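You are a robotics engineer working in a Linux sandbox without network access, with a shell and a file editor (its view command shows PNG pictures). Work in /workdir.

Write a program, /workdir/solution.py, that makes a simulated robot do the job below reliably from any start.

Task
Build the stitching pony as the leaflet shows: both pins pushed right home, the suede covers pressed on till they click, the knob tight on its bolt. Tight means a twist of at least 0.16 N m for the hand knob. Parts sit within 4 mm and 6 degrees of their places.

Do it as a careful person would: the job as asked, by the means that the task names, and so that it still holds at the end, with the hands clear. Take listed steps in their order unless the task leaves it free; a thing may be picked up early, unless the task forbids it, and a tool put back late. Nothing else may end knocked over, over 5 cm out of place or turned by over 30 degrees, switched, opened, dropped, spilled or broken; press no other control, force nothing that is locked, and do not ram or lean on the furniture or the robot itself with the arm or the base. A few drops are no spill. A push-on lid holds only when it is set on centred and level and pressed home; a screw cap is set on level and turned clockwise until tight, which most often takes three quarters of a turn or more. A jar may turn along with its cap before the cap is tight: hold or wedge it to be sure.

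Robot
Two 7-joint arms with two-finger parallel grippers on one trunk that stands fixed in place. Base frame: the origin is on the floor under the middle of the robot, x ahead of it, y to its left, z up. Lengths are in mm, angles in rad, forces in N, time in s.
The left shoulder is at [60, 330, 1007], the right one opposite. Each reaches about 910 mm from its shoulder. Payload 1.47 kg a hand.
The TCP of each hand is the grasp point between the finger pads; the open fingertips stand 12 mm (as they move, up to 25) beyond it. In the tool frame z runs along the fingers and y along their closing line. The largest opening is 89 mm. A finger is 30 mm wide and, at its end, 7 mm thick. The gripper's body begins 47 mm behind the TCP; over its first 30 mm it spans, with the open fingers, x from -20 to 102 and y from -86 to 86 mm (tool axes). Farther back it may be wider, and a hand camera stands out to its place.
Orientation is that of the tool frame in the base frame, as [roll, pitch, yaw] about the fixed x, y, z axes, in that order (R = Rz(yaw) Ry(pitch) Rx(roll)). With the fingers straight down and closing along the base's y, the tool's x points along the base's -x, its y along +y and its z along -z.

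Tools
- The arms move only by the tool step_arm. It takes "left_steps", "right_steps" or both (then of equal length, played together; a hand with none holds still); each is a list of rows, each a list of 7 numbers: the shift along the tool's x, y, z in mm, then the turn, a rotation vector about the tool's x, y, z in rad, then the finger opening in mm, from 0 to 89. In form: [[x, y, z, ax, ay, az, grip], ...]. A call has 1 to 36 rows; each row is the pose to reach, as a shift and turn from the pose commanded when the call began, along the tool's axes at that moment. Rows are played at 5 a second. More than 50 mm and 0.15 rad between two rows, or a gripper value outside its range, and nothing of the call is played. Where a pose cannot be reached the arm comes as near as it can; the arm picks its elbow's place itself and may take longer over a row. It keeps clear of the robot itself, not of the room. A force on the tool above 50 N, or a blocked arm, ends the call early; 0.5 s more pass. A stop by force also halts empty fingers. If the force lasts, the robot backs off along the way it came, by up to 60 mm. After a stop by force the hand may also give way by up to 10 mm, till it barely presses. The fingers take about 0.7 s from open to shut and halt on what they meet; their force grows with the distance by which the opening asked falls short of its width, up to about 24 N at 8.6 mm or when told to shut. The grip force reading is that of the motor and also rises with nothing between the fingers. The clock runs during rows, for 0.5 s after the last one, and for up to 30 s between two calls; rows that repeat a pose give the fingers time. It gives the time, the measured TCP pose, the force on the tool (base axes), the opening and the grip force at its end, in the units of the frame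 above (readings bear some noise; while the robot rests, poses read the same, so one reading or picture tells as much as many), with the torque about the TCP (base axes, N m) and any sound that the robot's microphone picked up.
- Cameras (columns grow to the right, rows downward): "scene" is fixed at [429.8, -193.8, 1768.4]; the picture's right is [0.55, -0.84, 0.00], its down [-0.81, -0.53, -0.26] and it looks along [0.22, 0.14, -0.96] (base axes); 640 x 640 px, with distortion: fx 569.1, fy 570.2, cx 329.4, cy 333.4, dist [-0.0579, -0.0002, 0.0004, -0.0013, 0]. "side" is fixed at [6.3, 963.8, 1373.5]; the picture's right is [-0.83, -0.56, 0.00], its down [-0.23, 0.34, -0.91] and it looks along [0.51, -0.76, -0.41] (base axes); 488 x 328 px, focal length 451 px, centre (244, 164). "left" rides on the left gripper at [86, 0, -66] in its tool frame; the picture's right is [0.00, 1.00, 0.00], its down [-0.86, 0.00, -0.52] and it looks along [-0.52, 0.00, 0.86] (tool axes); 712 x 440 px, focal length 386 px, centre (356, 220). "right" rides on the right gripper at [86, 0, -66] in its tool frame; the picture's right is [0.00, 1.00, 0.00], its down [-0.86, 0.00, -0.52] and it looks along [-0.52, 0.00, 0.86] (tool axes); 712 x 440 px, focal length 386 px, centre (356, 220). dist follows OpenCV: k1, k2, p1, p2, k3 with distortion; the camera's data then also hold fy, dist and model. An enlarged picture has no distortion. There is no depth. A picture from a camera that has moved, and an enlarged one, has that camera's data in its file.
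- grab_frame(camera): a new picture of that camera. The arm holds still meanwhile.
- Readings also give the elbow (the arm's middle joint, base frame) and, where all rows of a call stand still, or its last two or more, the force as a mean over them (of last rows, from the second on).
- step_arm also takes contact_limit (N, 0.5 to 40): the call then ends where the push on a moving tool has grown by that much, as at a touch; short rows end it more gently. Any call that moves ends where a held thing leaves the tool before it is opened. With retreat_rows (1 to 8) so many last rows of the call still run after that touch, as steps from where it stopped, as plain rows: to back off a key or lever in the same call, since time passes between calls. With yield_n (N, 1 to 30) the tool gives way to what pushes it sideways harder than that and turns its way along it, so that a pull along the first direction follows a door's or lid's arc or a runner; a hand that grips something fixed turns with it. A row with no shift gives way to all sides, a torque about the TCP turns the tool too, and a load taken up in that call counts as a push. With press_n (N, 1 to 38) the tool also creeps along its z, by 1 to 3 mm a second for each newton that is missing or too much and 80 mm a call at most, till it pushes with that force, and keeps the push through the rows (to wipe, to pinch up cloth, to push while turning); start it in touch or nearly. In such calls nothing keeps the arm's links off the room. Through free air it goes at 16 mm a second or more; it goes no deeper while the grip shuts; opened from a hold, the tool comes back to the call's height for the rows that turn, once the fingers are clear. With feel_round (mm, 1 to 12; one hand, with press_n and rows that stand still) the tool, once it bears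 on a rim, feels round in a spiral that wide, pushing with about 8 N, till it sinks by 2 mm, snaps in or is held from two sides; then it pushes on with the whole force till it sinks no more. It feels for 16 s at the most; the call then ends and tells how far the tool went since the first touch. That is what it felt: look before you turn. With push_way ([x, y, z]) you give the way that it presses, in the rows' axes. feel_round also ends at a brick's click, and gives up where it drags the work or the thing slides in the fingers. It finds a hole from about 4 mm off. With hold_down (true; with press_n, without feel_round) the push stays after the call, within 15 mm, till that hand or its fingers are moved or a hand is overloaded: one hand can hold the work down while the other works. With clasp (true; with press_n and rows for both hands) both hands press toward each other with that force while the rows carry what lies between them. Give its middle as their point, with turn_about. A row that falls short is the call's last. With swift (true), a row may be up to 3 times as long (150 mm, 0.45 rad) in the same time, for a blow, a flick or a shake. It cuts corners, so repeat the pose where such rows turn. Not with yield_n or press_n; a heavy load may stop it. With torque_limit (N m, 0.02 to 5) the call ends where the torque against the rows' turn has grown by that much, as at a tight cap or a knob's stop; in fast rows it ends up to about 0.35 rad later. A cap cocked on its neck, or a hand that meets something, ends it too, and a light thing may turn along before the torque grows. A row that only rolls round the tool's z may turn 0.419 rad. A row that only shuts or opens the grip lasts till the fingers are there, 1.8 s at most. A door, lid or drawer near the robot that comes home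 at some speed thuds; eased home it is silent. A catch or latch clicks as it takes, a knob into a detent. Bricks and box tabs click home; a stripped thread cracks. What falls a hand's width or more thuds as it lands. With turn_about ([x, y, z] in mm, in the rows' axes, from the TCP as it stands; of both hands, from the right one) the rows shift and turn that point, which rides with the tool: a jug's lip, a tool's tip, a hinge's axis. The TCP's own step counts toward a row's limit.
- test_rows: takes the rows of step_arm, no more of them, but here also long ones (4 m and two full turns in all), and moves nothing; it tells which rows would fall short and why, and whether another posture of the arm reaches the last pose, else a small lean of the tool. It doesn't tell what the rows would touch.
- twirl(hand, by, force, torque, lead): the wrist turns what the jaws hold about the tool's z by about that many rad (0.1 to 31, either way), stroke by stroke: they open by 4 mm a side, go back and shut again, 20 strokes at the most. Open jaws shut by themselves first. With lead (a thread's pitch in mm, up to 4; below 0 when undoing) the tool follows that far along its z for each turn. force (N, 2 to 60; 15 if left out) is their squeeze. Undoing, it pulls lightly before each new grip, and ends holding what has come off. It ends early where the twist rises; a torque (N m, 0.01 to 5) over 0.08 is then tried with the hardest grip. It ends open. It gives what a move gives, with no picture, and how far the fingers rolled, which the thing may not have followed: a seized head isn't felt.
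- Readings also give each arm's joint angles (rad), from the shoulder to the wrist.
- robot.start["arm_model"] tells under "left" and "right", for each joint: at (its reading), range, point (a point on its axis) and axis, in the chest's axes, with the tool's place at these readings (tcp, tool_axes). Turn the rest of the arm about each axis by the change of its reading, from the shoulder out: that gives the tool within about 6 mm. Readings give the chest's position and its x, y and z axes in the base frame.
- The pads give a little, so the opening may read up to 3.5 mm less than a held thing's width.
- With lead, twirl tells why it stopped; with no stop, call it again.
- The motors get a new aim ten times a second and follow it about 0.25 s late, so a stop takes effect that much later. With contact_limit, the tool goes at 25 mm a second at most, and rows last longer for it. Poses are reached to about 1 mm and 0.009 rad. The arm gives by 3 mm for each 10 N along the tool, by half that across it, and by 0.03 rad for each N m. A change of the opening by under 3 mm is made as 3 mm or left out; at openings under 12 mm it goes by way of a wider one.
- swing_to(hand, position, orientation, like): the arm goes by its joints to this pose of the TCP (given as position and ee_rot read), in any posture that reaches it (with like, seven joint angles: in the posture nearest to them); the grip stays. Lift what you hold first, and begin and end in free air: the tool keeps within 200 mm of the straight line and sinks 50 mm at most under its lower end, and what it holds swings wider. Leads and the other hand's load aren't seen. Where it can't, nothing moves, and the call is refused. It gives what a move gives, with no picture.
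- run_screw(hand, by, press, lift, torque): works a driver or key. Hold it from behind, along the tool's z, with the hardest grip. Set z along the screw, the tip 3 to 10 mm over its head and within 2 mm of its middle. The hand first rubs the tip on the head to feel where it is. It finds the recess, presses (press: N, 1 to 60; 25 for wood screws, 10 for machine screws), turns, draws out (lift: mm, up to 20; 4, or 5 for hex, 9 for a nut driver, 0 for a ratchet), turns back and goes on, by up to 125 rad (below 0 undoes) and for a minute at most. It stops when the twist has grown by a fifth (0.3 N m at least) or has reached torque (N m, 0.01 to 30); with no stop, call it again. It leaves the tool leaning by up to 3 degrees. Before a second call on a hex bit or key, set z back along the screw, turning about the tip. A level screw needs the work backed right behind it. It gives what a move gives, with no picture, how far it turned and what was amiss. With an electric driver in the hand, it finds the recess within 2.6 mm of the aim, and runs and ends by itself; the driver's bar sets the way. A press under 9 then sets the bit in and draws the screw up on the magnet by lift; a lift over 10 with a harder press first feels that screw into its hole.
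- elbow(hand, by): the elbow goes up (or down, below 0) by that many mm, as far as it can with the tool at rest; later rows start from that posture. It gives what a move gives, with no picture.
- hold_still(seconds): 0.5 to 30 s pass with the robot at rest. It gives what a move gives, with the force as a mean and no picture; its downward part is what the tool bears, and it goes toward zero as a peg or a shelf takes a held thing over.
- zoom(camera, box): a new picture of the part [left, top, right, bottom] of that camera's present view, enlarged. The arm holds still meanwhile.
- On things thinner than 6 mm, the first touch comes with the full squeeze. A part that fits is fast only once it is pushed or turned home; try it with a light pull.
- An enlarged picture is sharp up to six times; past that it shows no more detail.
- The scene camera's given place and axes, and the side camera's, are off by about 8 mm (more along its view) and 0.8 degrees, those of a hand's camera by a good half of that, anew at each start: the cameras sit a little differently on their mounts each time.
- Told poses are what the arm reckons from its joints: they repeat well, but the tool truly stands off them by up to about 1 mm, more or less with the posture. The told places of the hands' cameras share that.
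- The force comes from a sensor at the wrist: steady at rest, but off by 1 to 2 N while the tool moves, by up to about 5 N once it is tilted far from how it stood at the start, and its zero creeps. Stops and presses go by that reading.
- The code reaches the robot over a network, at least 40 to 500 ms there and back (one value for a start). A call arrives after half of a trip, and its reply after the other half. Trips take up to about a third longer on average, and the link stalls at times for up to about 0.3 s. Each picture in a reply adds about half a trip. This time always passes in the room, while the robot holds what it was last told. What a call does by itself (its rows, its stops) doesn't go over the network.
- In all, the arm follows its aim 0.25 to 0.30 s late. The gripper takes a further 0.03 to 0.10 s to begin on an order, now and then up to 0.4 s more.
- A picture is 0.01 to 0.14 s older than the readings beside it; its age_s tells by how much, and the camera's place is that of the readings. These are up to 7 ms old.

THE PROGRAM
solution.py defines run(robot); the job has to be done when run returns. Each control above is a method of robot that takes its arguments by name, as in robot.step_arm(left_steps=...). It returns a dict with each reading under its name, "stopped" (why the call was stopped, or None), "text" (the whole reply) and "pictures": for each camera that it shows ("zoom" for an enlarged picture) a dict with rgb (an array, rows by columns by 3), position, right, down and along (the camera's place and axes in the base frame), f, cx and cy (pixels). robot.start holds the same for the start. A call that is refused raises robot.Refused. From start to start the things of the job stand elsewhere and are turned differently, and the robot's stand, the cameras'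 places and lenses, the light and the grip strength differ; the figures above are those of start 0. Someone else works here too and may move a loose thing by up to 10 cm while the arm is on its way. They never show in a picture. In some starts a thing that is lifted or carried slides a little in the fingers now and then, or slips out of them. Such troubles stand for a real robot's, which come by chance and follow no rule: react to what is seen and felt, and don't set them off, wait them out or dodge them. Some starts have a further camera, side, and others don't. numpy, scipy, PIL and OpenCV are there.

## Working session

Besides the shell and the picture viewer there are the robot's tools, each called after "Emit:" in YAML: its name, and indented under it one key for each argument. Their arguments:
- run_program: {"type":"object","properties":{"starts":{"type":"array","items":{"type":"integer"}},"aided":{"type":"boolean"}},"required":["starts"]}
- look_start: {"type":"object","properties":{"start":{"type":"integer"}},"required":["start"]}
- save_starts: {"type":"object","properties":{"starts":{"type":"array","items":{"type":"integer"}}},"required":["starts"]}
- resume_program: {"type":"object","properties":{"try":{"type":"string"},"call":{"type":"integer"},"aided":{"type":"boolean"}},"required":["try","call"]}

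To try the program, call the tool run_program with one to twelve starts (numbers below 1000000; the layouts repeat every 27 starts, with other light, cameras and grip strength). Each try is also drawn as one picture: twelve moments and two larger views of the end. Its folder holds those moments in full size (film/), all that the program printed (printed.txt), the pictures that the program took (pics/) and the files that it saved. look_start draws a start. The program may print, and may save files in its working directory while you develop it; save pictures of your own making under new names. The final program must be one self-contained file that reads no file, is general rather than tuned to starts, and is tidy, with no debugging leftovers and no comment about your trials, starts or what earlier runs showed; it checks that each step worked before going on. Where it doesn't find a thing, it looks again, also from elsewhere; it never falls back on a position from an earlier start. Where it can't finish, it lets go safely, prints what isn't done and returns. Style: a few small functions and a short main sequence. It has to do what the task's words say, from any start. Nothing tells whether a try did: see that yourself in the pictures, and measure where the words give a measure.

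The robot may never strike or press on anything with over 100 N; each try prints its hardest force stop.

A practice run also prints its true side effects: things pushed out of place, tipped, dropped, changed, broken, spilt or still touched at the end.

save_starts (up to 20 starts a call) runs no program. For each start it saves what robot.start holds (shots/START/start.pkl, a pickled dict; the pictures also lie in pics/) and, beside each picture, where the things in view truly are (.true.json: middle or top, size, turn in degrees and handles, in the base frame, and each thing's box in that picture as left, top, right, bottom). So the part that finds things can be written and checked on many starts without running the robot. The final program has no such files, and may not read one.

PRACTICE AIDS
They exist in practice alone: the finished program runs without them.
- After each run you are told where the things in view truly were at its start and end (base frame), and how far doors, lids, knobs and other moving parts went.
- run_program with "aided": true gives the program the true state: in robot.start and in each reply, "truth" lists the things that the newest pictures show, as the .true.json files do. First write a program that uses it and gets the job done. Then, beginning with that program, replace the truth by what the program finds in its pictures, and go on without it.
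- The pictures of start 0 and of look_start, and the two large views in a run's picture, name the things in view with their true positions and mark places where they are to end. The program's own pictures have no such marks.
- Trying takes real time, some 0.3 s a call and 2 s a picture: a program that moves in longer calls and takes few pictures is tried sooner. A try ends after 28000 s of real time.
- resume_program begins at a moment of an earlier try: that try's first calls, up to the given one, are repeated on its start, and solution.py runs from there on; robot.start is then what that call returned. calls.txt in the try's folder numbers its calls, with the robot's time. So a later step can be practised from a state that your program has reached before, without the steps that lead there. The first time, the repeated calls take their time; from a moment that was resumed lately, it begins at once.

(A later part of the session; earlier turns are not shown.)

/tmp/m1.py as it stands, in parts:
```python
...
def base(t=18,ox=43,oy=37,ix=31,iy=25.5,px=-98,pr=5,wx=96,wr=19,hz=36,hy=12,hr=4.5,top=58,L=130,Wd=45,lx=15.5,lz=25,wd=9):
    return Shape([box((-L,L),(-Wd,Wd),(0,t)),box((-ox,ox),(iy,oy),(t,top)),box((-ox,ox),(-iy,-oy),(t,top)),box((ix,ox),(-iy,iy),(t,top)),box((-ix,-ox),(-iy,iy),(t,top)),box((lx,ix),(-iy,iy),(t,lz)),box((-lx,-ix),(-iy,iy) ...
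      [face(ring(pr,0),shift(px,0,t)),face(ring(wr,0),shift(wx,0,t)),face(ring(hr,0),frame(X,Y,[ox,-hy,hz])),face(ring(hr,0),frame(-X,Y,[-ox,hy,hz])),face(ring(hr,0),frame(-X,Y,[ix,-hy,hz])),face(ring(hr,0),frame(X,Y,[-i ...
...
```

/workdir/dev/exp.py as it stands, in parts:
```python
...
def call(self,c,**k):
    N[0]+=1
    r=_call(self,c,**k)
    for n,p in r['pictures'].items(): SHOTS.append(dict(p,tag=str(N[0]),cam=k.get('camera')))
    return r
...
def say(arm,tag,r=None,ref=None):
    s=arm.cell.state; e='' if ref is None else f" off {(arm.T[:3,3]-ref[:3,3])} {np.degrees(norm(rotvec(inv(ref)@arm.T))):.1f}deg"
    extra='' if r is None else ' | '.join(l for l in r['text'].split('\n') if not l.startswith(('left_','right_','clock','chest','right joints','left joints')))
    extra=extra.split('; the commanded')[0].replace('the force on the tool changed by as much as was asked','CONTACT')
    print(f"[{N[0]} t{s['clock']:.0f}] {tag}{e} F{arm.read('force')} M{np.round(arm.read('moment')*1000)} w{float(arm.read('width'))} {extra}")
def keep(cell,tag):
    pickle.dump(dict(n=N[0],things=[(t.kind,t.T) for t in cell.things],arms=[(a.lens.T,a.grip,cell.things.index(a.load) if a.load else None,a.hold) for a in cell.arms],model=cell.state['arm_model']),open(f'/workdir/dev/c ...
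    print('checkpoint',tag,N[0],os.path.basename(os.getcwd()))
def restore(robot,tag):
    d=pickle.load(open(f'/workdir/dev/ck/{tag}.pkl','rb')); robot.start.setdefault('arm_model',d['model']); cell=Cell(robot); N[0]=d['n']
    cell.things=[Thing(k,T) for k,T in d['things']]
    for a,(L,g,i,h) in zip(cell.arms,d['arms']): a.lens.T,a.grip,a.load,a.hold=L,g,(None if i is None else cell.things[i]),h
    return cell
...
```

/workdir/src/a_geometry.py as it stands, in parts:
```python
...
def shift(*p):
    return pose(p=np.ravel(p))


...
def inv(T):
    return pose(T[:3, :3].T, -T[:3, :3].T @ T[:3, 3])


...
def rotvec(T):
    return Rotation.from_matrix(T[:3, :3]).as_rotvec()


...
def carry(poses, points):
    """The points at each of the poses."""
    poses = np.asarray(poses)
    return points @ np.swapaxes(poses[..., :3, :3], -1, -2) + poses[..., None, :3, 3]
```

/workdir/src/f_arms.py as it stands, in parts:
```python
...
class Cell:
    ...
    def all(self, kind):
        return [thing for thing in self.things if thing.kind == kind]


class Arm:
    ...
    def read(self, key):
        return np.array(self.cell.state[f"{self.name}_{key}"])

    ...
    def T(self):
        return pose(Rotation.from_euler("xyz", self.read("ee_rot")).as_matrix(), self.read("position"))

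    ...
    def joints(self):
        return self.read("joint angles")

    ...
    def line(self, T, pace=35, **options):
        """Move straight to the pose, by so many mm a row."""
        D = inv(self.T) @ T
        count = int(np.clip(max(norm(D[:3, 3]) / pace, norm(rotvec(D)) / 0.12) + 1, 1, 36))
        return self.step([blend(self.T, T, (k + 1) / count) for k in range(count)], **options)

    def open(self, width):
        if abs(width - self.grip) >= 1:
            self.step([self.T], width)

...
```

```bash
cd /workdir && cat dev/exp.py /tmp/e8.py dev/truth.py dev/build.py dev/lab.py dev/fake.py
```

```text
exec(open('/workdir/dev/truth.py').read())
import pickle,os,time,json
np.set_printoptions(precision=1,suppress=True,linewidth=170)
SHOTS=[]; N=[0]
_call=Cell.call
def call(self,c,**k):
    N[0]+=1
    r=_call(self,c,**k)
    for n,p in r['pictures'].items(): SHOTS.append(dict(p,tag=str(N[0]),cam=k.get('camera')))
    return r
Cell.call=call
def say(arm,tag,r=None,ref=None):
    s=arm.cell.state; e='' if ref is None else f" off {(arm.T[:3,3]-ref[:3,3])} {np.degrees(norm(rotvec(inv(ref)@arm.T))):.1f}deg"
    extra='' if r is None else ' | '.join(l for l in r['text'].split('\n') if not l.startswith(('left_','right_','clock','chest','right joints','left joints')))
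    extra=extra.split('; the commanded')[0].replace('the force on the tool changed by as much as was asked','CONTACT')
    print(f"[{N[0]} t{s['clock']:.0f}] {tag}{e} F{arm.read('force')} M{np.round(arm.read('moment')*1000)} w{float(arm.read('width'))} {extra}")
def keep(cell,tag):
    pickle.dump(dict(n=N[0],things=[(t.kind,t.T) for t in cell.things],arms=[(a.lens.T,a.grip,cell.things.index(a.load) if a.load else None,a.hold) for a in cell.arms],model=cell.state['arm_model']),open(f'/workdir/dev/ck/{tag}.pkl','wb'))
    print('checkpoint',tag,N[0],os.path.basename(os.getcwd()))
def restore(robot,tag):
    d=pickle.load(open(f'/workdir/dev/ck/{tag}.pkl','rb')); robot.start.setdefault('arm_model',d['model']); cell=Cell(robot); N[0]=d['n']
    cell.things=[Thing(k,T) for k,T in d['things']]
    for a,(L,g,i,h) in zip(cell.arms,d['arms']): a.lens.T,a.grip,a.load,a.hold=L,g,(None if i is None else cell.things[i]),h
    return cell
def draw(view,things,name):
    im=np.clip(255*(view.rgb/255.)**0.7,0,255).astype(np.uint8)
    for t in things:
        uv,z=view.project(apply(t.T,t.shape.outline(apply(inv(t.T),view.eye))[:,:3]))
        for u in uv[(z>20)&view.covers(uv)]: cv2.circle(im,(int(u[0]*16),int(u[1]*16)),10,(0,255,0),-1,cv2.LINE_AA,4)
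    cv2.imwrite(name+'.png',im[...,::-1])
def rest(cell,*ts): return [t for t in cell.things if t not in ts]
def show(t): return f"{t.kind} {t.middle} rot {np.degrees(rotvec(t.T))}"
def calibrate(cell):
    base=cell.all('base')[0]
    for arm in cell.arms:
        s=1 if arm.name=='left' else -1
        vs=[arm.look(base.middle,260,d) for d in((0,0,1),(-.7,0,1),(-.1,.7*s,1),(-.4,-.5*s,1))]
        fit({base:LEVEL,arm.lens:MOUNT},vs,(8,5,3,2,1.2,1.2),rest(cell,base))
        print(arm.name,show(base),arm.lens.T[:3,3],np.degrees(rotvec(arm.lens.T)),agreement(base,vs)); arm.park()
def refine(arm,thing,dirs=((0,0,1),(-.7,0,1)),trust_=LOOSE,d=200):
    vs=[arm.look(thing.middle,d,k) for k in dirs]; fit({thing:trust_},vs,(4,3,2,1.2,1.2),rest(arm.cell,thing)); print('  refine',show(thing),round(agreement(thing,vs,arm.cell.things),2)); return vs
def pick(arm,thing,tool,width,way):
    hover=tool@shift(0,0,-HOVER); arm.open(opening(width)); arm.go(hover,tool,shift(way)@tool,but=[thing])
    before=thing.T; v=arm.picture(); fit({thing:trust(0.02,1.0)},[v],(3,2,1.2),rest(arm.cell,thing)); tool=thing.T@inv(before)@tool
    draw(v,[thing],f'pick_{thing.kind}_{N[0]}')
    arm.line(tool@shift(0,0,-15)); r=arm.line(tool,contact_limit=8)
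    r=arm.step([arm.T],0); say(arm,'shut',r,tool)
    arm.carry(thing); up=shift(way)@arm.T; r=arm.line(up,pace=12)
def inhand(arm,fixed=(),views=(),t=trust(0.08,3)):
    thing=arm.load; v=arm.picture(); before=thing.at(thing.T)
    fit({thing:t,**{f:trust(0.01,1) for f in fixed}},[v,*views],(10,7,5,3,2,1.2,1.2),rest(arm.cell,thing,*fixed)); arm.carry(thing)
    print('  in hand moved',thing.middle-before.middle,np.degrees(rotvec(thing.T@inv(before.T))),round(agreement(thing,[v,*views],arm.cell.things),2)); draw(v,[thing,*fixed],f'hand_{thing.kind}_{N[0]}')
def plan(cell,thing,goal,way,lift=60*Z,arms=None):
    t=time.time()
    r=cheapest([(Station(a,thing,thing.T,lift),Station(a,thing,goal,way)) for a in arms or cell.arms])
    price,(a,b),w,tool,end=r
    print('plan',thing.kind,a.arm.name,round(price,1),w,'pick z',tool[:3,2].round(2).tolist(),'put z',end[:3,2].round(2).tolist(),round(time.time()-t,1),'s')
    return a.arm,w,tool,end
def release(arm,w):
    arm.open(opening(w)); arm.carry(None); arm.reserve(); r=arm.line(arm.T@shift(0,0,-HOVER))
def scene(cell,tag,at,px=70):
    p=cell.robot.start['pictures'].get('scene') if 0 else None
SEAT={'spacer':shift(0,0,18),'jaw':shift(-23.3,0,26),'pin':frame(X,Y,(-43.6,12,43)),'cover':shift(-9.3,0,196),'bolt':frame(X,Y,(-31.3,0,126)),'washer':frame(X,Y,(34.1,0,126)),'knob':frame(X,Y,(37,0,126)),'post':shift(-100,0,7),'wax':shift(100,0,8),'reel':shift(-100,0,18)}

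def nearest(goal,thing,end,arm): return min((goal@S for S in SYMMETRIES[thing.kind]),key=lambda T:norm(rotvec(inv(T)@end@arm.hold)))
def rel(base,t,goal): 
    g=min((goal@S for S in SYMMETRIES[t.kind]),key=lambda T:norm(rotvec(inv(T)@t.T))); return f"seat err {(t.T[:3,3]-g[:3,3])@base.T[:3,:3]} {np.degrees(rotvec(t.T@inv(g))@base.T[:3,:3])}"
PROBES=np.vstack([np.zeros(3),ring(1.2,0,5)])
def insert(arm,goal,axis,depth,force,tol=2.5):
    end=goal@inv(arm.hold); back=depth+4
    for o in apply(frame(axis,X),PROBES):
        arm.line(shift(o-back*axis)@end); r=arm.line(shift(o+2*axis)@end,pace=4,contact_limit=force); short=(end[:3,3]-arm.T[:3,3])@axis
        say(arm,f'probe short {short:.1f} {str(r["stopped"])[30:60]}',None,end)
        if short<tol: return True
        back=short+3; arm.line(shift(-3*axis)@arm.T)
    assert False
def hold(arm,base):
    st=Station(arm,base,base.T,0*Z); price,_,w,tool,_=cheapest([(st,st)]); print('hold',price,w,tool[:3,2])
    arm.open(opening(w)); arm.go(tool@shift(0,0,-HOVER),tool,but=[base]); arm.line(tool,contact_limit=8); r=arm.step([arm.T],0); say(arm,'holding',r,tool); return w
def poke(arm,point,axis,width=0):
    pts=fingers(width).corners; best=(np.inf,)
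    for z in [axis]+list(apply(frame(axis,X),np.r_[ring(.35,1,8),ring(.7,1,8)])):
        for S in spins(12):
            T=frame(z,X)@S; P=apply(T,pts); lead=P@axis; T=shift(point-P[lead>lead.max()-.4].mean(0))@T
            if gap(apply(shift(-6*axis)@T,hand_points(width,8)),arm.obstacles()).min()<4.5 or arm.chain.strain(T)==np.inf: continue
            p=arm.posture([shift(-40*axis)@T,T],arm.obstacles())[0]+3*(1-unit(z)@axis)-T[2,0]*.5
            if p<best[0]: best=(p,T)
    T=best[1]; print('poke',best[0],T[:3,2]); arm.open(width); arm.go(shift(-40*axis)@T,T); arm.line(shift(-12*axis)@T); return T
def run(robot):
    cell=restore(robot,'cover1'); base=cell.all('base')[0]; ax=base.T[:3,0]
    arm=cell.left; bolt=cell.all('bolt')[0]; arm.other.park(); refine(arm,bolt)
    goal=base.T@SEAT['bolt']@shift(0,0,-5); way=-95*goal[:3,2]
    arm,w,tool,end=plan(cell,bolt,goal,way,arms=[arm]); pick(arm,bolt,tool,w,60*Z); goal=nearest(goal,bolt,end,arm); spin=inv(base.T)@goal
    arm.go(shift(way)@end,end,but=[base]); arm.reserve(end,shift(way/2)@end); v=arm.other.look(apply(goal,(0,0,-45)),170,np.array([-1,0,.4])); inhand(arm,[base],[v]); draw(v,[bolt,base],f'bolt_other')
    insert(arm,base.T@spin,ax,82,3); release(arm,w); arm.other.park()
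    bolt.T=base.T@SEAT['bolt']; T=poke(arm,apply(base.T@SEAT['bolt'],(0,0,-10)),ax)
    for d in (3,1,0,-1,-2):
        r=arm.line(shift(-d*ax)@T,pace=2,contact_limit=2.5); say(arm,f'poke {d}',r,T)
        if r['stopped']: break
    bolt.T=base.T@SEAT['bolt']; keep(cell,'bolt')
    arm=cell.right; washer=cell.all('washer')[0]; refine(arm,washer); goal=bolt.T@shift(0,0,65.4+6.5); way=28*ax
    arm,w,tool,end=plan(cell,washer,goal,way,arms=[arm]); pick(arm,washer,tool,w,60*Z); spin=inv(bolt.T)@nearest(goal,washer,end,arm)
    arm.go(shift(way)@end,end,but=[bolt]); inhand(arm,[bolt]); print(rel(base,bolt,base.T@SEAT['bolt'])); insert(arm,bolt.T@spin,-ax,18,4); release(arm,w); keep(cell,'washer')
    knob=cell.all('knob')[0]; vs=refine(arm,knob); draw(vs[1],[knob],'knob0'); goal=bolt.T@shift(0,0,80); way=20*ax; G=grasps('knob')[0]; only=(G[:,2,2]<-.99)&(norm(G[:,:2,3],axis=1)<1)
    price,_,w,tool,end=cheapest([(Station(arm,knob,knob.T,60*Z,only),Station(arm,knob,goal,way,only))]); pick(arm,knob,tool,w,60*Z)
    end=frame(-ax,Z,end[:3,3]); arm.go(shift(way)@end,end,but=[bolt]); inhand(arm,[bolt]); keep(cell,'knobheld')
    end=shift(bolt.T[:3,3]+bolt.T[:3,2]*85.5-apply(end@arm.hold,(0,0,0)))@end
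    arm.line(shift(4*ax)@end); r=arm.line(shift(-20*ax)@end,pace=2,contact_limit=5); say(arm,'knob touch',r,end); keep(cell,'knobon')
NAMES={'pony base':'base','spacer block':'spacer','pony jaw':'jaw','red headed pin':'pin','carriage bolt':'bolt','wide washer':'washer','reel post':'post','waxed thread reel':'reel','round wax cake':'wax','suede jaw cover':'cover','hand knob':'knob','pony jaw board':'jaw board','pony parts board':'parts board'}
def from_truth(ts):
    out=[]
    for t in ts:
        k=NAMES.get(t['name'])
        if not k: continue
        sh=SHAPES[k]; c=np.array(t['centre']); R=turn(rad(t['yaw'])*Z)
        if t['tilt']>45:
            if k in('pin','bolt'): R=frame(X,Z)
            elif k=='washer': R=frame(Y,Z)
            elif k=='cover': R=frame(np.cross(Z,across(t['yaw'])) if 0 else X,Z)
        if 'board' in k: out.append(Thing(k,shift(c[0],c[1],740)@R)); continue
        out.append(Thing(k,shift(c)@R@shift(-sh.middle)))
    return out
import glob,sys
def source(extra=(),main=True):
    fs=sorted(glob.glob('/workdir/src/*.py'))
    if not main: fs=[f for f in fs if 'z_main' not in f]
    return ''.join(open(f).read() for f in fs)+''.join('\n\n'+open(f).read() for f in extra)
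if __name__=='__main__':
    open('/workdir/solution.py','w').write(source(sys.argv[1:]))
import sys,pickle,time,json; sys.path.insert(0,'/workdir/dev')
import build
exec(compile(build.source(main=False),'solution','exec'))
np.set_printoptions(precision=2,suppress=True,linewidth=170)
def start(n): return pickle.load(open(f'/workdir/shots/{n}/start.pkl','rb'))
"""python3 dev/fake.py START : dry-run solution.py on a kinematic stand-in"""
import sys,os,pickle,numpy as np,time
G={}
class Refused(Exception): pass
class Fake:
    Refused=Refused
    def __init__(s,n,G):
        s.G=G; s.start=pickle.load(open(f'/workdir/shots/{n}/start.pkl','rb')); s.s={k:v for k,v in s.start.items() if k not in('pictures',)}
        s.ch={h:G['Chain'](s.s['arm_model'][h],s.s['chest position']) for h in('left','right')}; s.n=0
    def T(s,h): return s.G['pose'](s.G['Rotation'].from_euler('xyz',s.s[h+'_ee_rot']).as_matrix(),s.s[h+'_position'])
    def put(s,h,T,like):
        Q=s.ch[h].inverse(T)
        if len(Q):
            q=Q[np.abs(Q-like).max(1).argmin()]; s.s[h+'_joint angles']=q.tolist()
        else: print('FAKE: out of reach',h,T[:3,3].round())
        s.s[h+'_position']=T[:3,3].tolist(); s.s[h+'_ee_rot']=s.G['Rotation'].from_matrix(T[:3,:3]).as_euler('xyz').tolist()
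    def reply(s,**k): s.n+=1; return dict(s.s,stopped=None,text='',pictures=k)
    def step_arm(s,**k):
        for h in s.ch:
            if h+'_steps' in k:
                rows=np.array(k[h+'_steps']); assert len(rows)<=36; T0=s.T(h); last=np.eye(4)
                for r in rows:
                    D=s.G['shift'](r[:3])@s.G['turn'](r[3:6]); E=s.G['inv'](last)@D; w=s.G['rotvec'](E); last=D
                    assert np.linalg.norm(E[:3,3])<=50 and (np.linalg.norm(w)<=.15 or np.linalg.norm(w[:2])<1e-3),r
                    s.put(h,T0@D,np.array(s.s[h+'_joint angles']))
                s.s[h+'_width']=max(r[6],s.G.get('FAKE_WIDTH',[20])[0]) if r[6]==0 else r[6]; s.s['clock']+=.5+.2*len(rows)
        return s.reply()
    def swing_to(s,hand,position,orientation,like):
        s.put(hand,s.G['pose'](s.G['Rotation'].from_euler('xyz',orientation).as_matrix(),position),np.array(like)); s.s['clock']+=2; return s.reply()
    def pic(s,camera):
        if camera=='scene': return dict(s.start['pictures']['scene'])
        C=s.T(camera)@s.G['CAMERA']
        return dict(rgb=np.full((440,712,3),99,np.uint8),f=386.,cx=356,cy=220,position=C[:3,3],right=C[:3,0],down=C[:3,1],along=C[:3,2])
    def grab_frame(s,camera): return s.reply(**{camera:s.pic(camera)})
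    def zoom(s,camera,box): return s.reply(zoom=s.pic(camera))
    def __getattr__(s,n): return lambda **k: s.reply()
if __name__=='__main__':
    os.makedirs('/tmp/fake',exist_ok=True); os.chdir('/tmp/fake')
    src=open('/workdir/solution.py').read().replace("open(f'/workdir/dev/ck/{tag}.pkl','wb')","open(f'/tmp/fake/{tag}.pkl','wb')")
    src=src.replace('assert ','_=')
    src=src.replace('cell=Cell(robot); N[0]','cell=Cell(robot); [robot.put(a.name,a.chain.forward(a.chain.rest)[0],a.chain.rest) for a in cell.arms]; cell.state.update(robot.s); N[0]')
    exec(compile(src,'/workdir/solution.py','exec'),G); r=Fake(int(sys.argv[1]),G); t=time.time(); G['run'](r); print('calls',r.n,'cpu',round(time.time()-t))
```

```bash
cd /workdir && ls pics runs dev/ck shots/17 shots/17/pics runs/020_start17 runs/020_start17/* | head -150; cat dev/mont.py
```

```text
runs/020_start17/bolt_other.png
runs/020_start17/calls.txt
runs/020_start17/film.png
runs/020_start17/hand_bolt_216.png
runs/020_start17/hand_knob_268.png
runs/020_start17/hand_washer_242.png
runs/020_start17/knob0.png
runs/020_start17/pick_bolt_208.png
runs/020_start17/pick_knob_262.png
runs/020_start17/pick_washer_236.png
runs/020_start17/printed.txt
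runs/020_start17/solution.py

dev/ck:
base.pkl
bolt.pkl
cal.pkl
cover1.pkl
jaw0.pkl
jaw1.pkl
jawheld.pkl
knobheld.pkl
knobon.pkl
pinheld0.pkl
spacer.pkl
spacer_over.pkl
washer.pkl

pics:

runs:
002_start0
004_start17
005_start17
006_start17
007_start17
008_start17
009_start17
010_start17
011_start17
012_start17
013_start17
014_start17
015_start17
016_start17
017_start17
018_start17
019_start17
020_start17

runs/020_start17:
bolt_other.png
calls.txt
film
film.png
hand_bolt_216.png
hand_knob_268.png
hand_washer_242.png
knob0.png
pick_bolt_208.png
pick_knob_262.png
pick_washer_236.png
pics
printed.txt
solution.py

runs/020_start17/film:
00_297s.png
01_313s.png
02_330s.png
03_348s.png
04_371s.png
05_392s.png
06_392s.png
07_416s.png
08_438s.png
09_466s.png
10_491s.png
11_511s.png

runs/020_start17/pics:
243_left.json
243_left.png
248_left.json
248_left.png
250_left.json
250_left.png
254_left.json
254_left.png
261_right.json
261_right.png
262_left.json
262_left.png
279_right.json
279_right.png
281_right.json
281_right.png
284_right.json
284_right.png
291_right.json
291_right.png
306_right.json
306_right.png
308_right.json
308_right.png
312_right.json
312_right.png
318_right.json
318_right.png

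shots/17:
pics
start.pkl

shots/17/pics:
000_left.json
000_left.png
000_left.true.json
000_right.json
000_right.png
000_right.true.json
000_scene.json
000_scene.png
000_scene.true.json
000_side.json
000_side.png
000_side.true.json
import sys
from PIL import Image, ImageDraw
out,cols,w=sys.argv[1],int(sys.argv[2]),int(sys.argv[3]); fs=sys.argv[4:]
ims=[Image.open(f).convert('RGB') for f in fs]
ims=[i.resize((w,int(i.height*w/i.width)),Image.LANCZOS) if i.width!=w else i for i in ims]
h=max(i.height for i in ims)
W=Image.new('RGB',(cols*w,h*((len(ims)+cols-1)//cols)))
for k,i in enumerate(ims):
    ImageDraw.Draw(i).text((3,3),fs[k].split('/')[-1],fill=(255,255,0)); W.paste(i,((k%cols)*w,(k//cols)*h))
W.save(out)
```

View /workdir/start0/pics/000_scene.png

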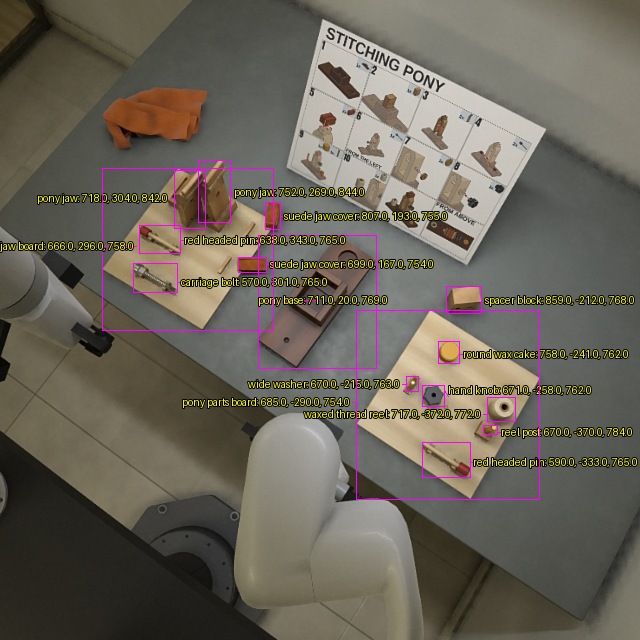

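```bash
cd /workdir && tail -30 runs/020_start17/printed.txt && tail -5 runs/020_start17/calls.txt && cat > /tmp/e9.py <<'EOF'
def run(robot):
    cell=restore(robot,'knobon'); base=cell.all('base')[0]; ax=base.T[:3,0]; arm=cell.right; arm.carry(None)
    T0=arm.T; print(arm.joints, T0[:3,:3])
    def roll(a,**k):
        n=int(abs(a)/0.41)+1
        r=cell.call('step_arm',right_steps=[[0,0,0,0,0,a*(i+1)/n,arm.grip] for i in range(n)],**k)
        D=inv(T0)@arm.T
        say(arm,f'roll {a:.2f} at {D[:3,3]} {np.degrees(rotvec(D))} Mz {arm.read("moment")@arm.T[:3,2]:.3f} L{cell.left.read("force")} q7 {arm.joints[6]:.2f}',r); return r
    r=roll(2.09,press_n=5,torque_limit=0.3); print(r['text'])
    for k in range(7):
        arm.open(46); roll(-4.19); arm.open(0); r=roll(4.19,press_n=4,torque_limit=0.3)
        if r['stopped']: print(r['text']); break
    r=cell.call('hold_still',seconds=0.5); say(arm,'still',r)
    keep(cell,'knobturned')
    cell.call('zoom',camera='scene',box=[200,200,440,440])
EOF
python3 dev/build.py dev/exp.py /tmp/e9.py
```

```text
  refine bolt [566.7 256.5 765.5] rot [ 67.  -71.6  65.7] 0.81
plan bolt left 4.2 22 pick z [-0.04, -0.49, -0.87] put z [0.0, -0.5, -0.87] 4.6 s
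[211 t396] shut off [-0.  -0.2 -0.4] 0.5deg F[0.  0.  1.1] M[ 90. -10.   0.] w22.0 
  in hand moved [ 0.  -1.8 -0.5] [-0.4 -0.7 -0.7] 0.79
[218 t416] probe short -2.6  off [ 0.5 -2.6 -1.1] 0.2deg F[-0.2 -0.1  0.6] M[100. -10. -10.] w22.0 
poke -0.0833724878780614 [ 0. -1.  0.]
[225 t435] poke 3 off [0.4 3.4 0.1] 0.3deg F[0.5 0.1 0.9] M[160.  20. -90.] w0.0 
[226 t436] poke 1 off [-0.2  0.7  0. ] 0.2deg F[0.6 0.3 0.6] M[ 150.   20. -110.] w0.0 
[227 t437] poke 0 off [0.  0.4 0. ] 0.2deg F[0.  1.  0.9] M[ 150.   20. -130.] w0.0 
[228 t438] poke -1 off [ 0.1 -0.1  0. ] 0.5deg F[0.8 1.9 1. ] M[ 150.   20. -110.] w0.0 
[229 t438] poke -2 off [-0.1 -2.7  0.2] 0.4deg F[1.1 1.7 1.1] M[140.  20. -70.] w0.0 
checkpoint bolt 229 020_start17
  refine washer [ 668.2 -264.7  765.6] rot [-72.  -69.1 -70.6] 0.81
plan washer right 5.8 27.4 pick z [-0.01, -0.28, -0.96] put z [0.48, 0.26, -0.84] 3.0 s
[239 t457] shut off [ 0.8 -0.1  0.5] 0.2deg F[ 1.2 -0.2  2.1] M[110.   0.  10.] w27.3 
  in hand moved [-1.9  0.4  0.4] [0.2 0.  0.6] 0.86
seat err [0. 0. 0.] [0. 0. 0.]
[244 t469] probe short 19.3  the force on the tool changed off [  0.5 -19.3  -0.8] 0.2deg F[-0.1 -1.  -0.1] M[100.   0.  30.] w27.3 
[247 t472] probe short 17.6  the force on the tool changed off [  1.9 -17.6   0.4] 0.5deg F[ 0.  -1.5 -0.2] M[110.  20.  50.] w27.3 
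[250 t476] probe short 16.4  the force on the tool changed off [  0.6 -16.4  -1.5] 0.2deg F[ 0.  -1.   0.1] M[100.  30.  50.] w27.3 
[253 t479] probe short -1.8  off [-1.5  1.8 -1.2] 0.5deg F[ 0.3 -1.9 -0.1] M[130.  10.  70.] w27.3 
checkpoint washer 255 020_start17
  refine knob [ 662.9 -364.8  763.5] rot [  4.6   1.2 172.6] 0.88
[265 t501] shut off [-0.1  0.1  0.3] 0.2deg F[ 0.2 -0.7  0.3] M[120.  40.   0.] w36.4 
  in hand moved [0.  1.3 0.5] [ 3.7 -1.1 -2.1] 0.79
checkpoint knobheld 268 020_start17
[270 t511] knob touch off [ 0.4 11.4  0. ] 0.3deg F[-0.6 -1.1 -0.7] M[-110.  -10.  -20.] w36.0 stopped in row 12 (right hand): CONTACT
checkpoint knobon 270 020_start17
266 502.4 s step_arm
267 506.7 s step_arm
268 506.8 s grab_frame
269 507.9 s step_arm
270 510.9 s step_arm
```

Emit:
resume_program:
  try: "020_start17"
  call: 270

```text
start 17: the program ran to its end; ended at 574 s after 31 calls; force stops 0; side effects: sp jaw1 is still touched; sp bolt is still touched; sp knob is still touched; picture: runs/021_start17/film.png
truly, at the start (base frame, mm): pony base middle [715.0, -50.0, 769.0], turned -90.0 degrees; spacer block middle [812.0, -106.0, 768.0], turned -56.0 degrees; pony jaw middle [750.0, 296.0, 844.0], turned -94.0 degrees; red headed pin middle [640.0, 290.0, 765.0], turned 174.0 degrees; pony jaw middle [695.0, 243.0, 844.0], turned 125.0 degrees; red headed pin middle [590.0, -383.0, 765.0], turned 178.0 degrees; carriage bolt middle [567.0, 256.0, 765.0], turned 54.0 degrees; wide washer middle [670.0, -265.0, 763.0], turned -180.0 degrees; reel post middle [670.0, -420.0, 784.0], turned 90.0 degrees; waxed thread reel middle [745.0, -428.0, 772.0], turned -49.0 degrees; round wax cake middle [762.0, -361.0, 762.0], turned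 178.0 degrees; suede jaw cover middle [852.0, 129.0, 747.0], turned -179.0 degrees; suede jaw cover middle [654.0, 155.0, 761.0], turned -94.0 degrees; hand knob middle [667.0, -365.0, 762.0], turned 173.0 degrees; jaw board middle [661.0, 240.0, 758.0], turned -94.0 degrees
truly, at the end (base frame, mm): pony base middle [595.0, -55.0, 769.0], turned -91.0 degrees; spacer block middle [594.0, -54.0, 786.0], turned -91.0 degrees; pony jaw middle [595.0, -38.0, 861.0], turned -91.0 degrees; pony jaw middle [594.0, -69.0, 861.0], turned 89.0 degrees; red headed pin middle [582.0, -72.0, 783.0], turned 0.0 degrees; carriage bolt middle [595.0, -56.0, 865.0], turned 4.0 degrees; wide washer middle [595.0, -88.0, 865.0], turned 177.0 degrees; reel post middle [668.0, -420.0, 784.0], turned 90.0 degrees; waxed thread reel middle [743.0, -428.0, 772.0], turned -49.0 degrees; round wax cake middle [760.0, -361.0, 762.0], turned 178.0 degrees; suede jaw cover middle [852.0, 129.0, 747.0], turned -179.0 degrees; suede jaw cover middle [596.0, -44.0, 949.0], turned -91.0 degrees; hand knob middle [595.0, -104.0, 866.0], turned -179.0 degrees; jaw board middle [661.0, 240.0, 758.0], turned -94.0 degrees; pony parts board middle [683.0, -340.0, 754.0], turned -90.0 degrees; stitching pony leaflet middle [1012.0, -174.0, 873.0], turned -96.0 degrees
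.0
right_finger_force: 27.8
right_joint angles: [-0.377, 0.827, 0.347, 1.784, 1.326, 1.433, -0.457]
right_elbow: [298.0, -405.0, 1169.1]
right joints allow a turn about the tool's z of: [3.491, -2.618]
chest position: [0.0, 0.0, 1007.0]
chest axes: [[1.0, 0.0, 0.0], [0.0, 1.0, 0.0], [0.0, 0.0, 1.0]]
[273 t517] roll -4.19 at [1.8 0.2 3. ] [  0.   -0.3 -91.9] Mz -0.010 L[ 0.5 -0.4  0.9] q7 -3.06 F[-0.2 -0.8  0.5] M[-50. -10. -60.] w45.8 right hand out of reach, approached as far as the arm can: row 10 (row 10: joint 2, 7 at its end (1 is at the shoulder); short by 1.0 mm and 0.122 rad)
[275 t522] roll 4.19 at [ 1.4 -0.2  6.1] [  0.3  -0.3 148.7] Mz -0.040 L[0.2 2.7 1.8] q7 0.29 F[-1.  -4.4  1.9] M[ 70. -40. -10.] w35.7 
[277 t526] roll -4.19 at [ 1.4 -0.4  7.6] [  0.4  -0.1 -92.1] Mz -0.020 L[ 0.4 -0.1  0.9] q7 -3.06 F[-0.1 -0.6  0.2] M[-10. -20. -40.] w45.5 
[279 t531] roll 4.19 at [1.  0.2 9.8] [ -0.1  -0.1 148.5] Mz -0.039 L[0.9 2.9 0.9] q7 0.28 F[-1.2 -4.9  1. ] M[100. -40. -30.] w35.7 
[281 t535] roll -4.19 at [ 2.3 -0.4 10.6] [  0.2  -0.1 -91.8] Mz -0.020 L[ 0.5 -0.2  0.7] q7 -3.06 F[-0.1 -0.6  0.4] M[-20. -20. -50.] w46.5 
[283 t539] roll 4.19 at [ 1.7 -1.2 12.4] [  0.    0.1 148.6] Mz -0.049 L[1.  2.1 0.3] q7 0.28 F[-1.2 -3.3  1.5] M[150. -50.  30.] w34.6 
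[285 t543] roll -4.19 at [ 2.  -0.5 13.2] [  0.2  -0.2 -92. ] Mz -0.020 L[ 0.5 -0.2  0.7] q7 -3.06 F[-0.1 -0.6  0.5] M[-50. -20. -40.] w45.5 
[287 t548] roll 4.19 at [ 1.2 -0.4 15.4] [  0.   -0.5 148.7] Mz -0.051 L[1.2 2.4 0.9] q7 0.28 F[-1.2 -3.5  1.1] M[130. -50.  60.] w34.6 
[289 t552] roll -4.19 at [ 1.9 -0.3 16.5] [  0.   -0.1 -91.7] Mz -0.020 L[ 0.6 -0.2  0.8] q7 -3.06 F[-0.4 -0.5  0.4] M[-40. -20. -80.] w45.5 
[291 t556] roll 4.19 at [ 0.9 -0.4 18.6] [  0.1  -0.5 148.6] Mz -0.051 L[1.1 2.5 0.9] q7 0.28 F[-1.1 -3.6  1.1] M[ 60. -50.  70.] w35.3 
[293 t560] roll -4.19 at [ 2.   0.1 18.7] [  0.1  -0.4 -92.2] Mz -0.029 L[ 0.5 -0.5  0.8] q7 -3.06 F[-0.4 -0.9  0.4] M[-30. -30. -80.] w45.8 
[295 t564] roll 4.19 at [ 1.1 -0.6 21.3] [  0.   -0.2 148.8] Mz -0.050 L[1.4 1.9 1.1] q7 0.28 F[-1.6 -3.4  1. ] M[ 30. -50.  20.] w35.7 
[297 t568] roll -4.19 at [ 2.  -0.4 21.9] [  0.3  -0.4 -92.1] Mz -0.009 L[ 0.4 -0.4  1. ] q7 -3.06 F[-0.5 -0.6  0.5] M[ -40.  -10. -100.] w46.5 
[299 t573] roll 4.19 at [ 0.7 -0.3 23.8] [ -0.1   0.1 148.2] Mz -0.040 L[0.5 1.4 0.4] q7 0.26 F[-0.1 -3.3  0.7] M[ 10. -40. -40.] w35.7 
[300 t574] still F[ 0.2 -3.3  0.5] M[ 30. -40. -40.] w35.7 
checkpoint knobturned 300 021_start17
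```

View /workdir/runs/021_start17/film.png

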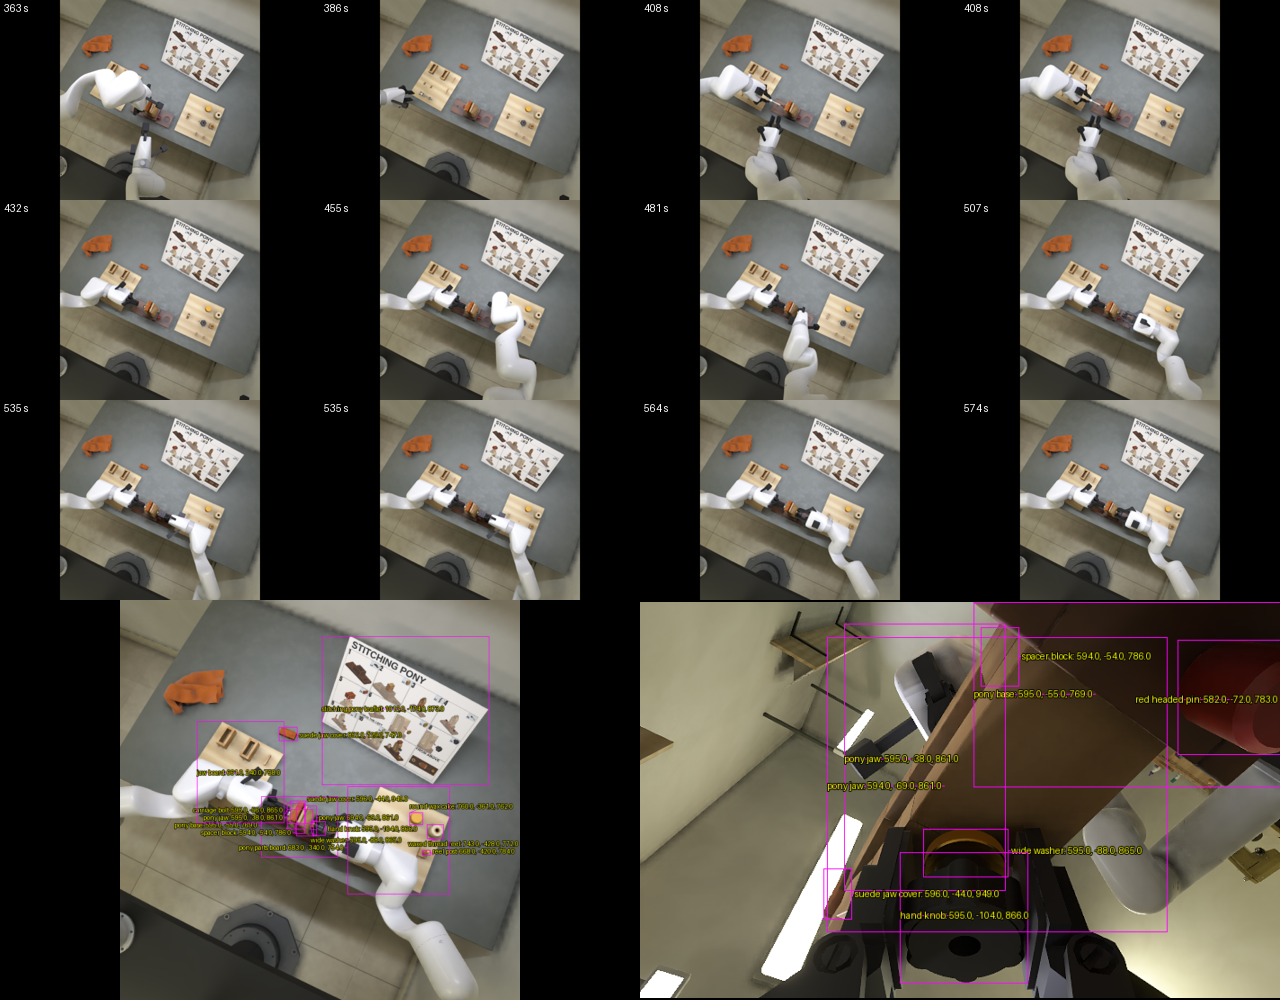

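```bash
cd /workdir && head -40 runs/021_start17/printed.txt; ls runs/021_start17/pics
```

```text
[-0.5  0.8  0.5  1.8  1.3  1.4 -2.5] [[-0.  1.  0.]
 [ 0. -0.  1.]
 [ 1.  0. -0.]]
[271 t513] roll 2.09 at [1.5 1.1 1.9] [  0.5   0.4 119.8] Mz -0.049 L[-0.5  2.8  0.9] q7 -0.46 F[-0.1 -3.9  2.1] M[230. -50. -90.] w36.0 
clock: 512.8
left_position: [598.1, 16.8, 865.7]
left_ee_rot: [1.573, -1.044, 0.003]
left_force: [-0.5, 2.8, 0.9]
left_moment: [0.16, 0.0, -0.13]
left_width: 0.0
left_finger_force: 22.3
left_joint angles: [-0.876, 1.813, 1.405, 1.864, -0.147, 0.552, -1.203]
left_elbow: [281.0, 514.0, 927.9]
right_position: [596.3, -130.7, 866.0]
right_ee_rot: [-1.566, 0.519, -0.003]
right_force: [-0.1, -3.9, 2.1]
right_moment: [0.23, -0.05, -0.09]
right_width: 36.0
right_finger_force: 27.8
right_joint angles: [-0.377, 0.827, 0.347, 1.784, 1.326, 1.433, -0.457]
right_elbow: [298.0, -405.0, 1169.1]
right joints allow a turn about the tool's z of: [3.491, -2.618]
chest position: [0.0, 0.0, 1007.0]
chest axes: [[1.0, 0.0, 0.0], [0.0, 1.0, 0.0], [0.0, 0.0, 1.0]]
[273 t517] roll -4.19 at [1.8 0.2 3. ] [  0.   -0.3 -91.9] Mz -0.010 L[ 0.5 -0.4  0.9] q7 -3.06 F[-0.2 -0.8  0.5] M[-50. -10. -60.] w45.8 right hand out of reach, approached as far as the arm can: row 10 (row 10: joint 2, 7 at its end (1 is at the shoulder); short by 1.0 mm and 0.122 rad)
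[275 t522] roll 4.19 at [ 1.4 -0.2  6.1] [  0.3  -0.3 148.7] Mz -0.040 L[0.2 2.7 1.8] q7 0.29 F[-1.  -4.4  1.9] M[ 70. -40. -10.] w35.7 
[277 t526] roll -4.19 at [ 1.4 -0.4  7.6] [  0.4  -0.1 -92.1] Mz -0.020 L[ 0.4 -0.1  0.9] q7 -3.06 F[-0.1 -0.6  0.2] M[-10. -20. -40.] w45.5 
[279 t531] roll 4.19 at [1.  0.2 9.8] [ -0.1  -0.1 148.5] Mz -0.039 L[0.9 2.9 0.9] q7 0.28 F[-1.2 -4.9  1. ] M[100. -40. -30.] w35.7 
[281 t535] roll -4.19 at [ 2.3 -0.4 10.6] [  0.2  -0.1 -91.8] Mz -0.020 L[ 0.5 -0.2  0.7] q7 -3.06 F[-0.1 -0.6  0.4] M[-20. -20. -50.] w46.5 
[283 t539] roll 4.19 at [ 1.7 -1.2 12.4] [  0.    0.1 148.6] Mz -0.049 L[1.  2.1 0.3] q7 0.28 F[-1.2 -3.3  1.5] M[150. -50.  30.] w34.6 
[285 t543] roll -4.19 at [ 2.  -0.5 13.2] [  0.2  -0.2 -92. ] Mz -0.020 L[ 0.5 -0.2  0.7] q7 -3.06 F[-0.1 -0.6  0.5] M[-50. -20. -40.] w45.5 
[287 t548] roll 4.19 at [ 1.2 -0.4 15.4] [  0.   -0.5 148.7] Mz -0.051 L[1.2 2.4 0.9] q7 0.28 F[-1.2 -3.5  1.1] M[130. -50.  60.] w34.6 
[289 t552] roll -4.19 at [ 1.9 -0.3 16.5] [  0.   -0.1 -91.7] Mz -0.020 L[ 0.6 -0.2  0.8] q7 -3.06 F[-0.4 -0.5  0.4] M[-40. -20. -80.] w45.5 
[291 t556] roll 4.19 at [ 0.9 -0.4 18.6] [  0.1  -0.5 148.6] Mz -0.051 L[1.1 2.5 0.9] q7 0.28 F[-1.1 -3.6  1.1] M[ 60. -50.  70.] w35.3 
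[293 t560] roll -4.19 at [ 2.   0.1 18.7] [  0.1  -0.4 -92.2] Mz -0.029 L[ 0.5 -0.5  0.8] q7 -3.06 F[-0.4 -0.9  0.4] M[-30. -30. -80.] w45.8 
[295 t564] roll 4.19 at [ 1.1 -0.6 21.3] [  0.   -0.2 148.8] Mz -0.050 L[1.4 1.9 1.1] q7 0.28 F[-1.6 -3.4  1. ] M[ 30. -50.  20.] w35.7 
[297 t568] roll -4.19 at [ 2.  -0.4 21.9] [  0.3  -0.4 -92.1] Mz -0.009 L[ 0.4 -0.4  1. ] q7 -3.06 F[-0.5 -0.6  0.5] M[ -40.  -10. -100.] w46.5 
[299 t573] roll 4.19 at [ 0.7 -0.3 23.8] [ -0.1   0.1 148.2] Mz -0.040 L[0.5 1.4 0.4] q7 0.26 F[-0.1 -3.3  0.7] M[ 10. -40. -40.] w35.7 
[300 t574] still F[ 0.2 -3.3  0.5] M[ 30. -40. -40.] w35.7 
checkpoint knobturned 300 021_start17
355_zoom.json
355_zoom.png
```

```bash
cd /workdir && cat > /tmp/e9.py <<'EOF'
def run(robot):
    cell=restore(robot,'knobturned'); base=cell.all('base')[0]; ax=base.T[:3,0]; arm=cell.right; arm.carry(None)
    T0=arm.T
    def roll(a,per=0.41,lead=0,**k):
        n=int(abs(a)/per)+1
        r=cell.call('step_arm',right_steps=[[0,0,lead*a*(i+1)/n/6.283,0,0,a*(i+1)/n,arm.grip] for i in range(n)],**k)
        D=inv(T0)@arm.T
        say(arm,f'roll {a:.2f} at {D[:3,3]} {np.degrees(rotvec(D))} Mz {arm.read("moment")@arm.T[:3,2]:.3f} L{cell.left.read("force")} q7 {arm.joints[6]:.2f}',r); return r
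    arm.open(46); arm.line(arm.T@shift(0,0,-14)); roll(-3.67)
    for k in range(7):
        arm.open(0); r=roll(3.14,torque_limit=0.25)
        if r['stopped']: print(r['text']); break
        arm.open(46); roll(-3.14)
    r=cell.call('hold_still',seconds=0.5); say(arm,'still',r)
    for k in range(3):
        r=roll(0.5,per=0.05,torque_limit=0.3); r=cell.call('hold_still',seconds=0.5); say(arm,'still',r)
    arm.open(46)
    r=cell.call('twirl',hand='right',by=0.5,force=40,torque=0.25,lead=1.25); print(r['text'])
    keep(cell,'knobtight')
EOF
python3 dev/build.py dev/exp.py /tmp/e9.py
```

```text
(no output)
```

Emit:
resume_program:
  try: "021_start17"
  call: 300

```text
start 17: the program ran to its end; ended at 622 s after 22 calls; force stops 0; side effects: none; picture: runs/022_start17/film.png
truly, at the start (base frame, mm): pony base middle [715.0, -50.0, 769.0], turned -90.0 degrees; spacer block middle [812.0, -106.0, 768.0], turned -56.0 degrees; pony jaw middle [750.0, 296.0, 844.0], turned -94.0 degrees; red headed pin middle [640.0, 290.0, 765.0], turned 174.0 degrees; pony jaw middle [695.0, 243.0, 844.0], turned 125.0 degrees; red headed pin middle [590.0, -383.0, 765.0], turned 178.0 degrees; carriage bolt middle [567.0, 256.0, 765.0], turned 54.0 degrees; wide washer middle [670.0, -265.0, 763.0], turned -180.0 degrees; reel post middle [670.0, -420.0, 784.0], turned 90.0 degrees; waxed thread reel middle [745.0, -428.0, 772.0], turned -49.0 degrees; round wax cake middle [762.0, -361.0, 762.0], turned 178.0 degrees; suede jaw cover middle [852.0, 129.0, 747.0], turned -179.0 degrees; suede jaw cover middle [654.0, 155.0, 761.0], turned -94.0 degrees; hand knob middle [667.0, -365.0, 762.0], turned 173.0 degrees; jaw board middle [661.0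, 240.0, 758.0], turned -94.0 degrees
truly, at the end (base frame, mm): pony base middle [585.0, -52.0, 769.0], turned -90.0 degrees; spacer block middle [586.0, -52.0, 786.0], turned -90.0 degrees; pony jaw middle [585.0, -37.0, 861.0], turned -90.0 degrees; red headed pin middle [598.0, -35.0, 783.0], turned 179.0 degrees; pony jaw middle [586.0, -68.0, 861.0], turned 90.0 degrees; red headed pin middle [574.0, -70.0, 782.0], turned 0.0 degrees; carriage bolt middle [586.0, -58.0, 864.0], turned -90.0 degrees; wide washer middle [586.0, -88.0, 863.0], turned -174.0 degrees; reel post middle [668.0, -420.0, 784.0], turned 90.0 degrees; waxed thread reel middle [743.0, -428.0, 772.0], turned -49.0 degrees; round wax cake middle [760.0, -361.0, 762.0], turned 178.0 degrees; suede jaw cover middle [852.0, 129.0, 747.0], turned -179.0 degrees; suede jaw cover middle [585.0, -46.0, 948.0], turned -90.0 degrees; hand knob middle [587.0, -104.0, 863.0], turned -180.0 degrees; pony parts board middle [683.0, -340.0, 754.0], turned -90.0 degrees; jaw board middle [661.0, 240.0, 758.0], turned -94.0 degrees
ger_force: 22.8
left_joint angles: [-0.873, 1.813, 1.405, 1.864, -0.145, 0.548, -1.204]
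left_elbow: [281.0, 512.9, 928.1]
right_position: [595.2, -121.9, 863.8]
right_ee_rot: [1.672, -1.426, 3.034]
right_force: [1.9, -0.6, 0.3]
right_moment: [-0.2, -0.02, 0.03]
right_width: 35.7
right_finger_force: 28.4
right_joint angles: [-1.089, 1.662, 1.33, 1.899, 0.031, 0.744, -1.991]
right_elbow: [239.9, -563.9, 968.1]
right joints allow a turn about the tool's z of: [5.76, -1.396]
chest position: [0.2, 0.2, 1007.0]
chest axes: [[1.0, 0.0002, -0.0001], [-0.0002, 1.0, -0.0002], [0.0001, 0.0002, 1.0]]
stopped in row 4 (right hand): the torque grew by the amount asked; the commanded pose is now the measured one
[314 t596] still F[-0.2 -0.3  0.3] M[-200.  -10.  -30.] w35.7 
[315 t598] roll 0.50 at [  0.2  -0.9 -13.9] [  -0.2    0.4 -143.8] Mz -0.209 L[ 0.5 -0.3  0.8] q7 -1.83 F[-0.9 -0.6  0.4] M[ -20. -210.  -80.] w35.7 stopped in row 7 (right hand): the torque grew by the amount asked
[316 t599] still F[-0.9 -0.4  0.2] M[  40. -230.  -40.] w35.7 
[317 t602] roll 0.50 at [  0.4  -1.9 -14.6] [  -0.2    0.2 -121.1] Mz -0.380 L[ 0.5 -0.3  0.7] q7 -1.52 F[-0.1 -1.3  1.2] M[  10. -380.    0.] w34.3 stopped in row 10 (right hand): the torque grew by the amount asked
[318 t604] still F[-0.1 -0.2  0.4] M[-110. -370.  -90.] w34.3 
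[319 t606] roll 0.50 at [  0.   -3.8 -14.7] [   0.     0.8 -109.7] Mz -0.409 L[ 0.5 -0.3  0.7] q7 -1.37 F[ 0.7 -0.4  1.4] M[ -60. -410. -220.] w35.3 stopped in row 6 (right hand): the torque grew by the amount asked
[320 t607] still F[ 0.5 -0.6  1.1] M[ -50. -390. -200.] w35.3 
clock: 622.2
left_position: [597.9, 15.7, 865.8]
left_ee_rot: [1.571, -1.044, 0.005]
left_force: [0.5, -0.3, 0.8]
left_mean force: [0.51, -0.3, 0.82]
left_moment: [0.13, 0.01, -0.1]
left_width: 0.0
left_finger_force: 23.0
left_joint angles: [-0.873, 1.815, 1.405, 1.862, -0.145, 0.548, -1.204]
left_elbow: [281.0, 512.9, 928.1]
right_position: [598.3, -123.4, 868.3]
right_ee_rot: [-1.583, -0.436, -0.004]
right_force: [-0.3, -0.5, 0.6]
right_mean force: [-0.73, -0.54, 0.8]
right_moment: [-0.08, -0.01, -0.06]
right_width: 52.8
right_finger_force: 0.1
right_joint angles: [-0.998, 1.391, 1.201, 1.869, 0.466, 0.819, -0.991]
right_elbow: [259.0, -548.9, 1041.0]
chest position: [0.0, 0.0, 1007.0]
chest axes: [[1.0, 0.0, 0.0], [0.0, 1.0, 0.0], [0.0, 0.0, 1.0]]
fingers rolled: 0.262
strokes: 2
stopped: the twist at the wrist rose to the torque asked for
checkpoint knobtight 322 022_start17
```

```bash
cd /workdir && grep '^\[' runs/022_start17/printed.txt | cut -c1-260
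```

```text
[303 t579] roll -3.67 at [ -1.   -0.5 -13.3] [  0.3   0.3 149.7] Mz -0.019 L[ 0.4 -0.4  0.8] q7 -2.71 F[-0.1 -0.7  0.3] M[-30. -20. -50.] w46.5 
[305 t582] roll 3.14 at [ -0.1   0.2 -13.3] [  0.1  -0.2 -30. ] Mz -0.050 L[ 0.3 -0.3  0.8] q7 -0.22 F[-0.6 -0.6  0.4] M[-30. -50. -90.] w35.7 
[307 t586] roll -3.14 at [ -0.5  -0.9 -13.4] [  0.   -0.1 149.8] Mz -0.009 L[ 0.4 -0.2  0.7] q7 -2.72 F[-0.3 -0.8  0. ] M[ 20. -10. -70.] w46.5 
[309 t589] roll 3.14 at [ -0.4  -0.7 -13.3] [ -0.1   0.1 -30.1] Mz -0.039 L[ 0.2 -0.2  0.8] q7 -0.22 F[-0.8 -0.6  0.5] M[-40. -40. -90.] w34.6 
[311 t593] roll -3.14 at [ -0.5  -1.1 -13.6] [  0.3  -0.1 149.8] Mz -0.010 L[ 0.3 -0.2  0.7] q7 -2.71 F[ 0.  -0.6  0.5] M[-60. -10. -40.] w45.5 
[313 t595] roll 3.14 at [  1.5   0.5 -13.6] [  -0.6    0.1 -156.2] Mz -0.022 L[0.4 0.  0.6] q7 -1.99 F[ 1.9 -0.6  0.3] M[-200.  -20.   30.] w35.7 stopped in row 4 (right hand): the torque grew by the amount asked
[314 t596] still F[-0.2 -0.3  0.3] M[-200.  -10.  -30.] w35.7 
[315 t598] roll 0.50 at [  0.2  -0.9 -13.9] [  -0.2    0.4 -143.8] Mz -0.209 L[ 0.5 -0.3  0.8] q7 -1.83 F[-0.9 -0.6  0.4] M[ -20. -210.  -80.] w35.7 stopped in row 7 (right hand): the torque grew by the amount asked
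[316 t599] still F[-0.9 -0.4  0.2] M[  40. -230.  -40.] w35.7 
[317 t602] roll 0.50 at [  0.4  -1.9 -14.6] [  -0.2    0.2 -121.1] Mz -0.380 L[ 0.5 -0.3  0.7] q7 -1.52 F[-0.1 -1.3  1.2] M[  10. -380.    0.] w34.3 stopped in row 10 (right hand): the torque grew by the amount asked
[318 t604] still F[-0.1 -0.2  0.4] M[-110. -370.  -90.] w34.3 
[319 t606] roll 0.50 at [  0.   -3.8 -14.7] [   0.     0.8 -109.7] Mz -0.409 L[ 0.5 -0.3  0.7] q7 -1.37 F[ 0.7 -0.4  1.4] M[ -60. -410. -220.] w35.3 stopped in row 6 (right hand): the torque grew by the amount asked
[320 t607] still F[ 0.5 -0.6  1.1] M[ -50. -390. -200.] w35.3 
```

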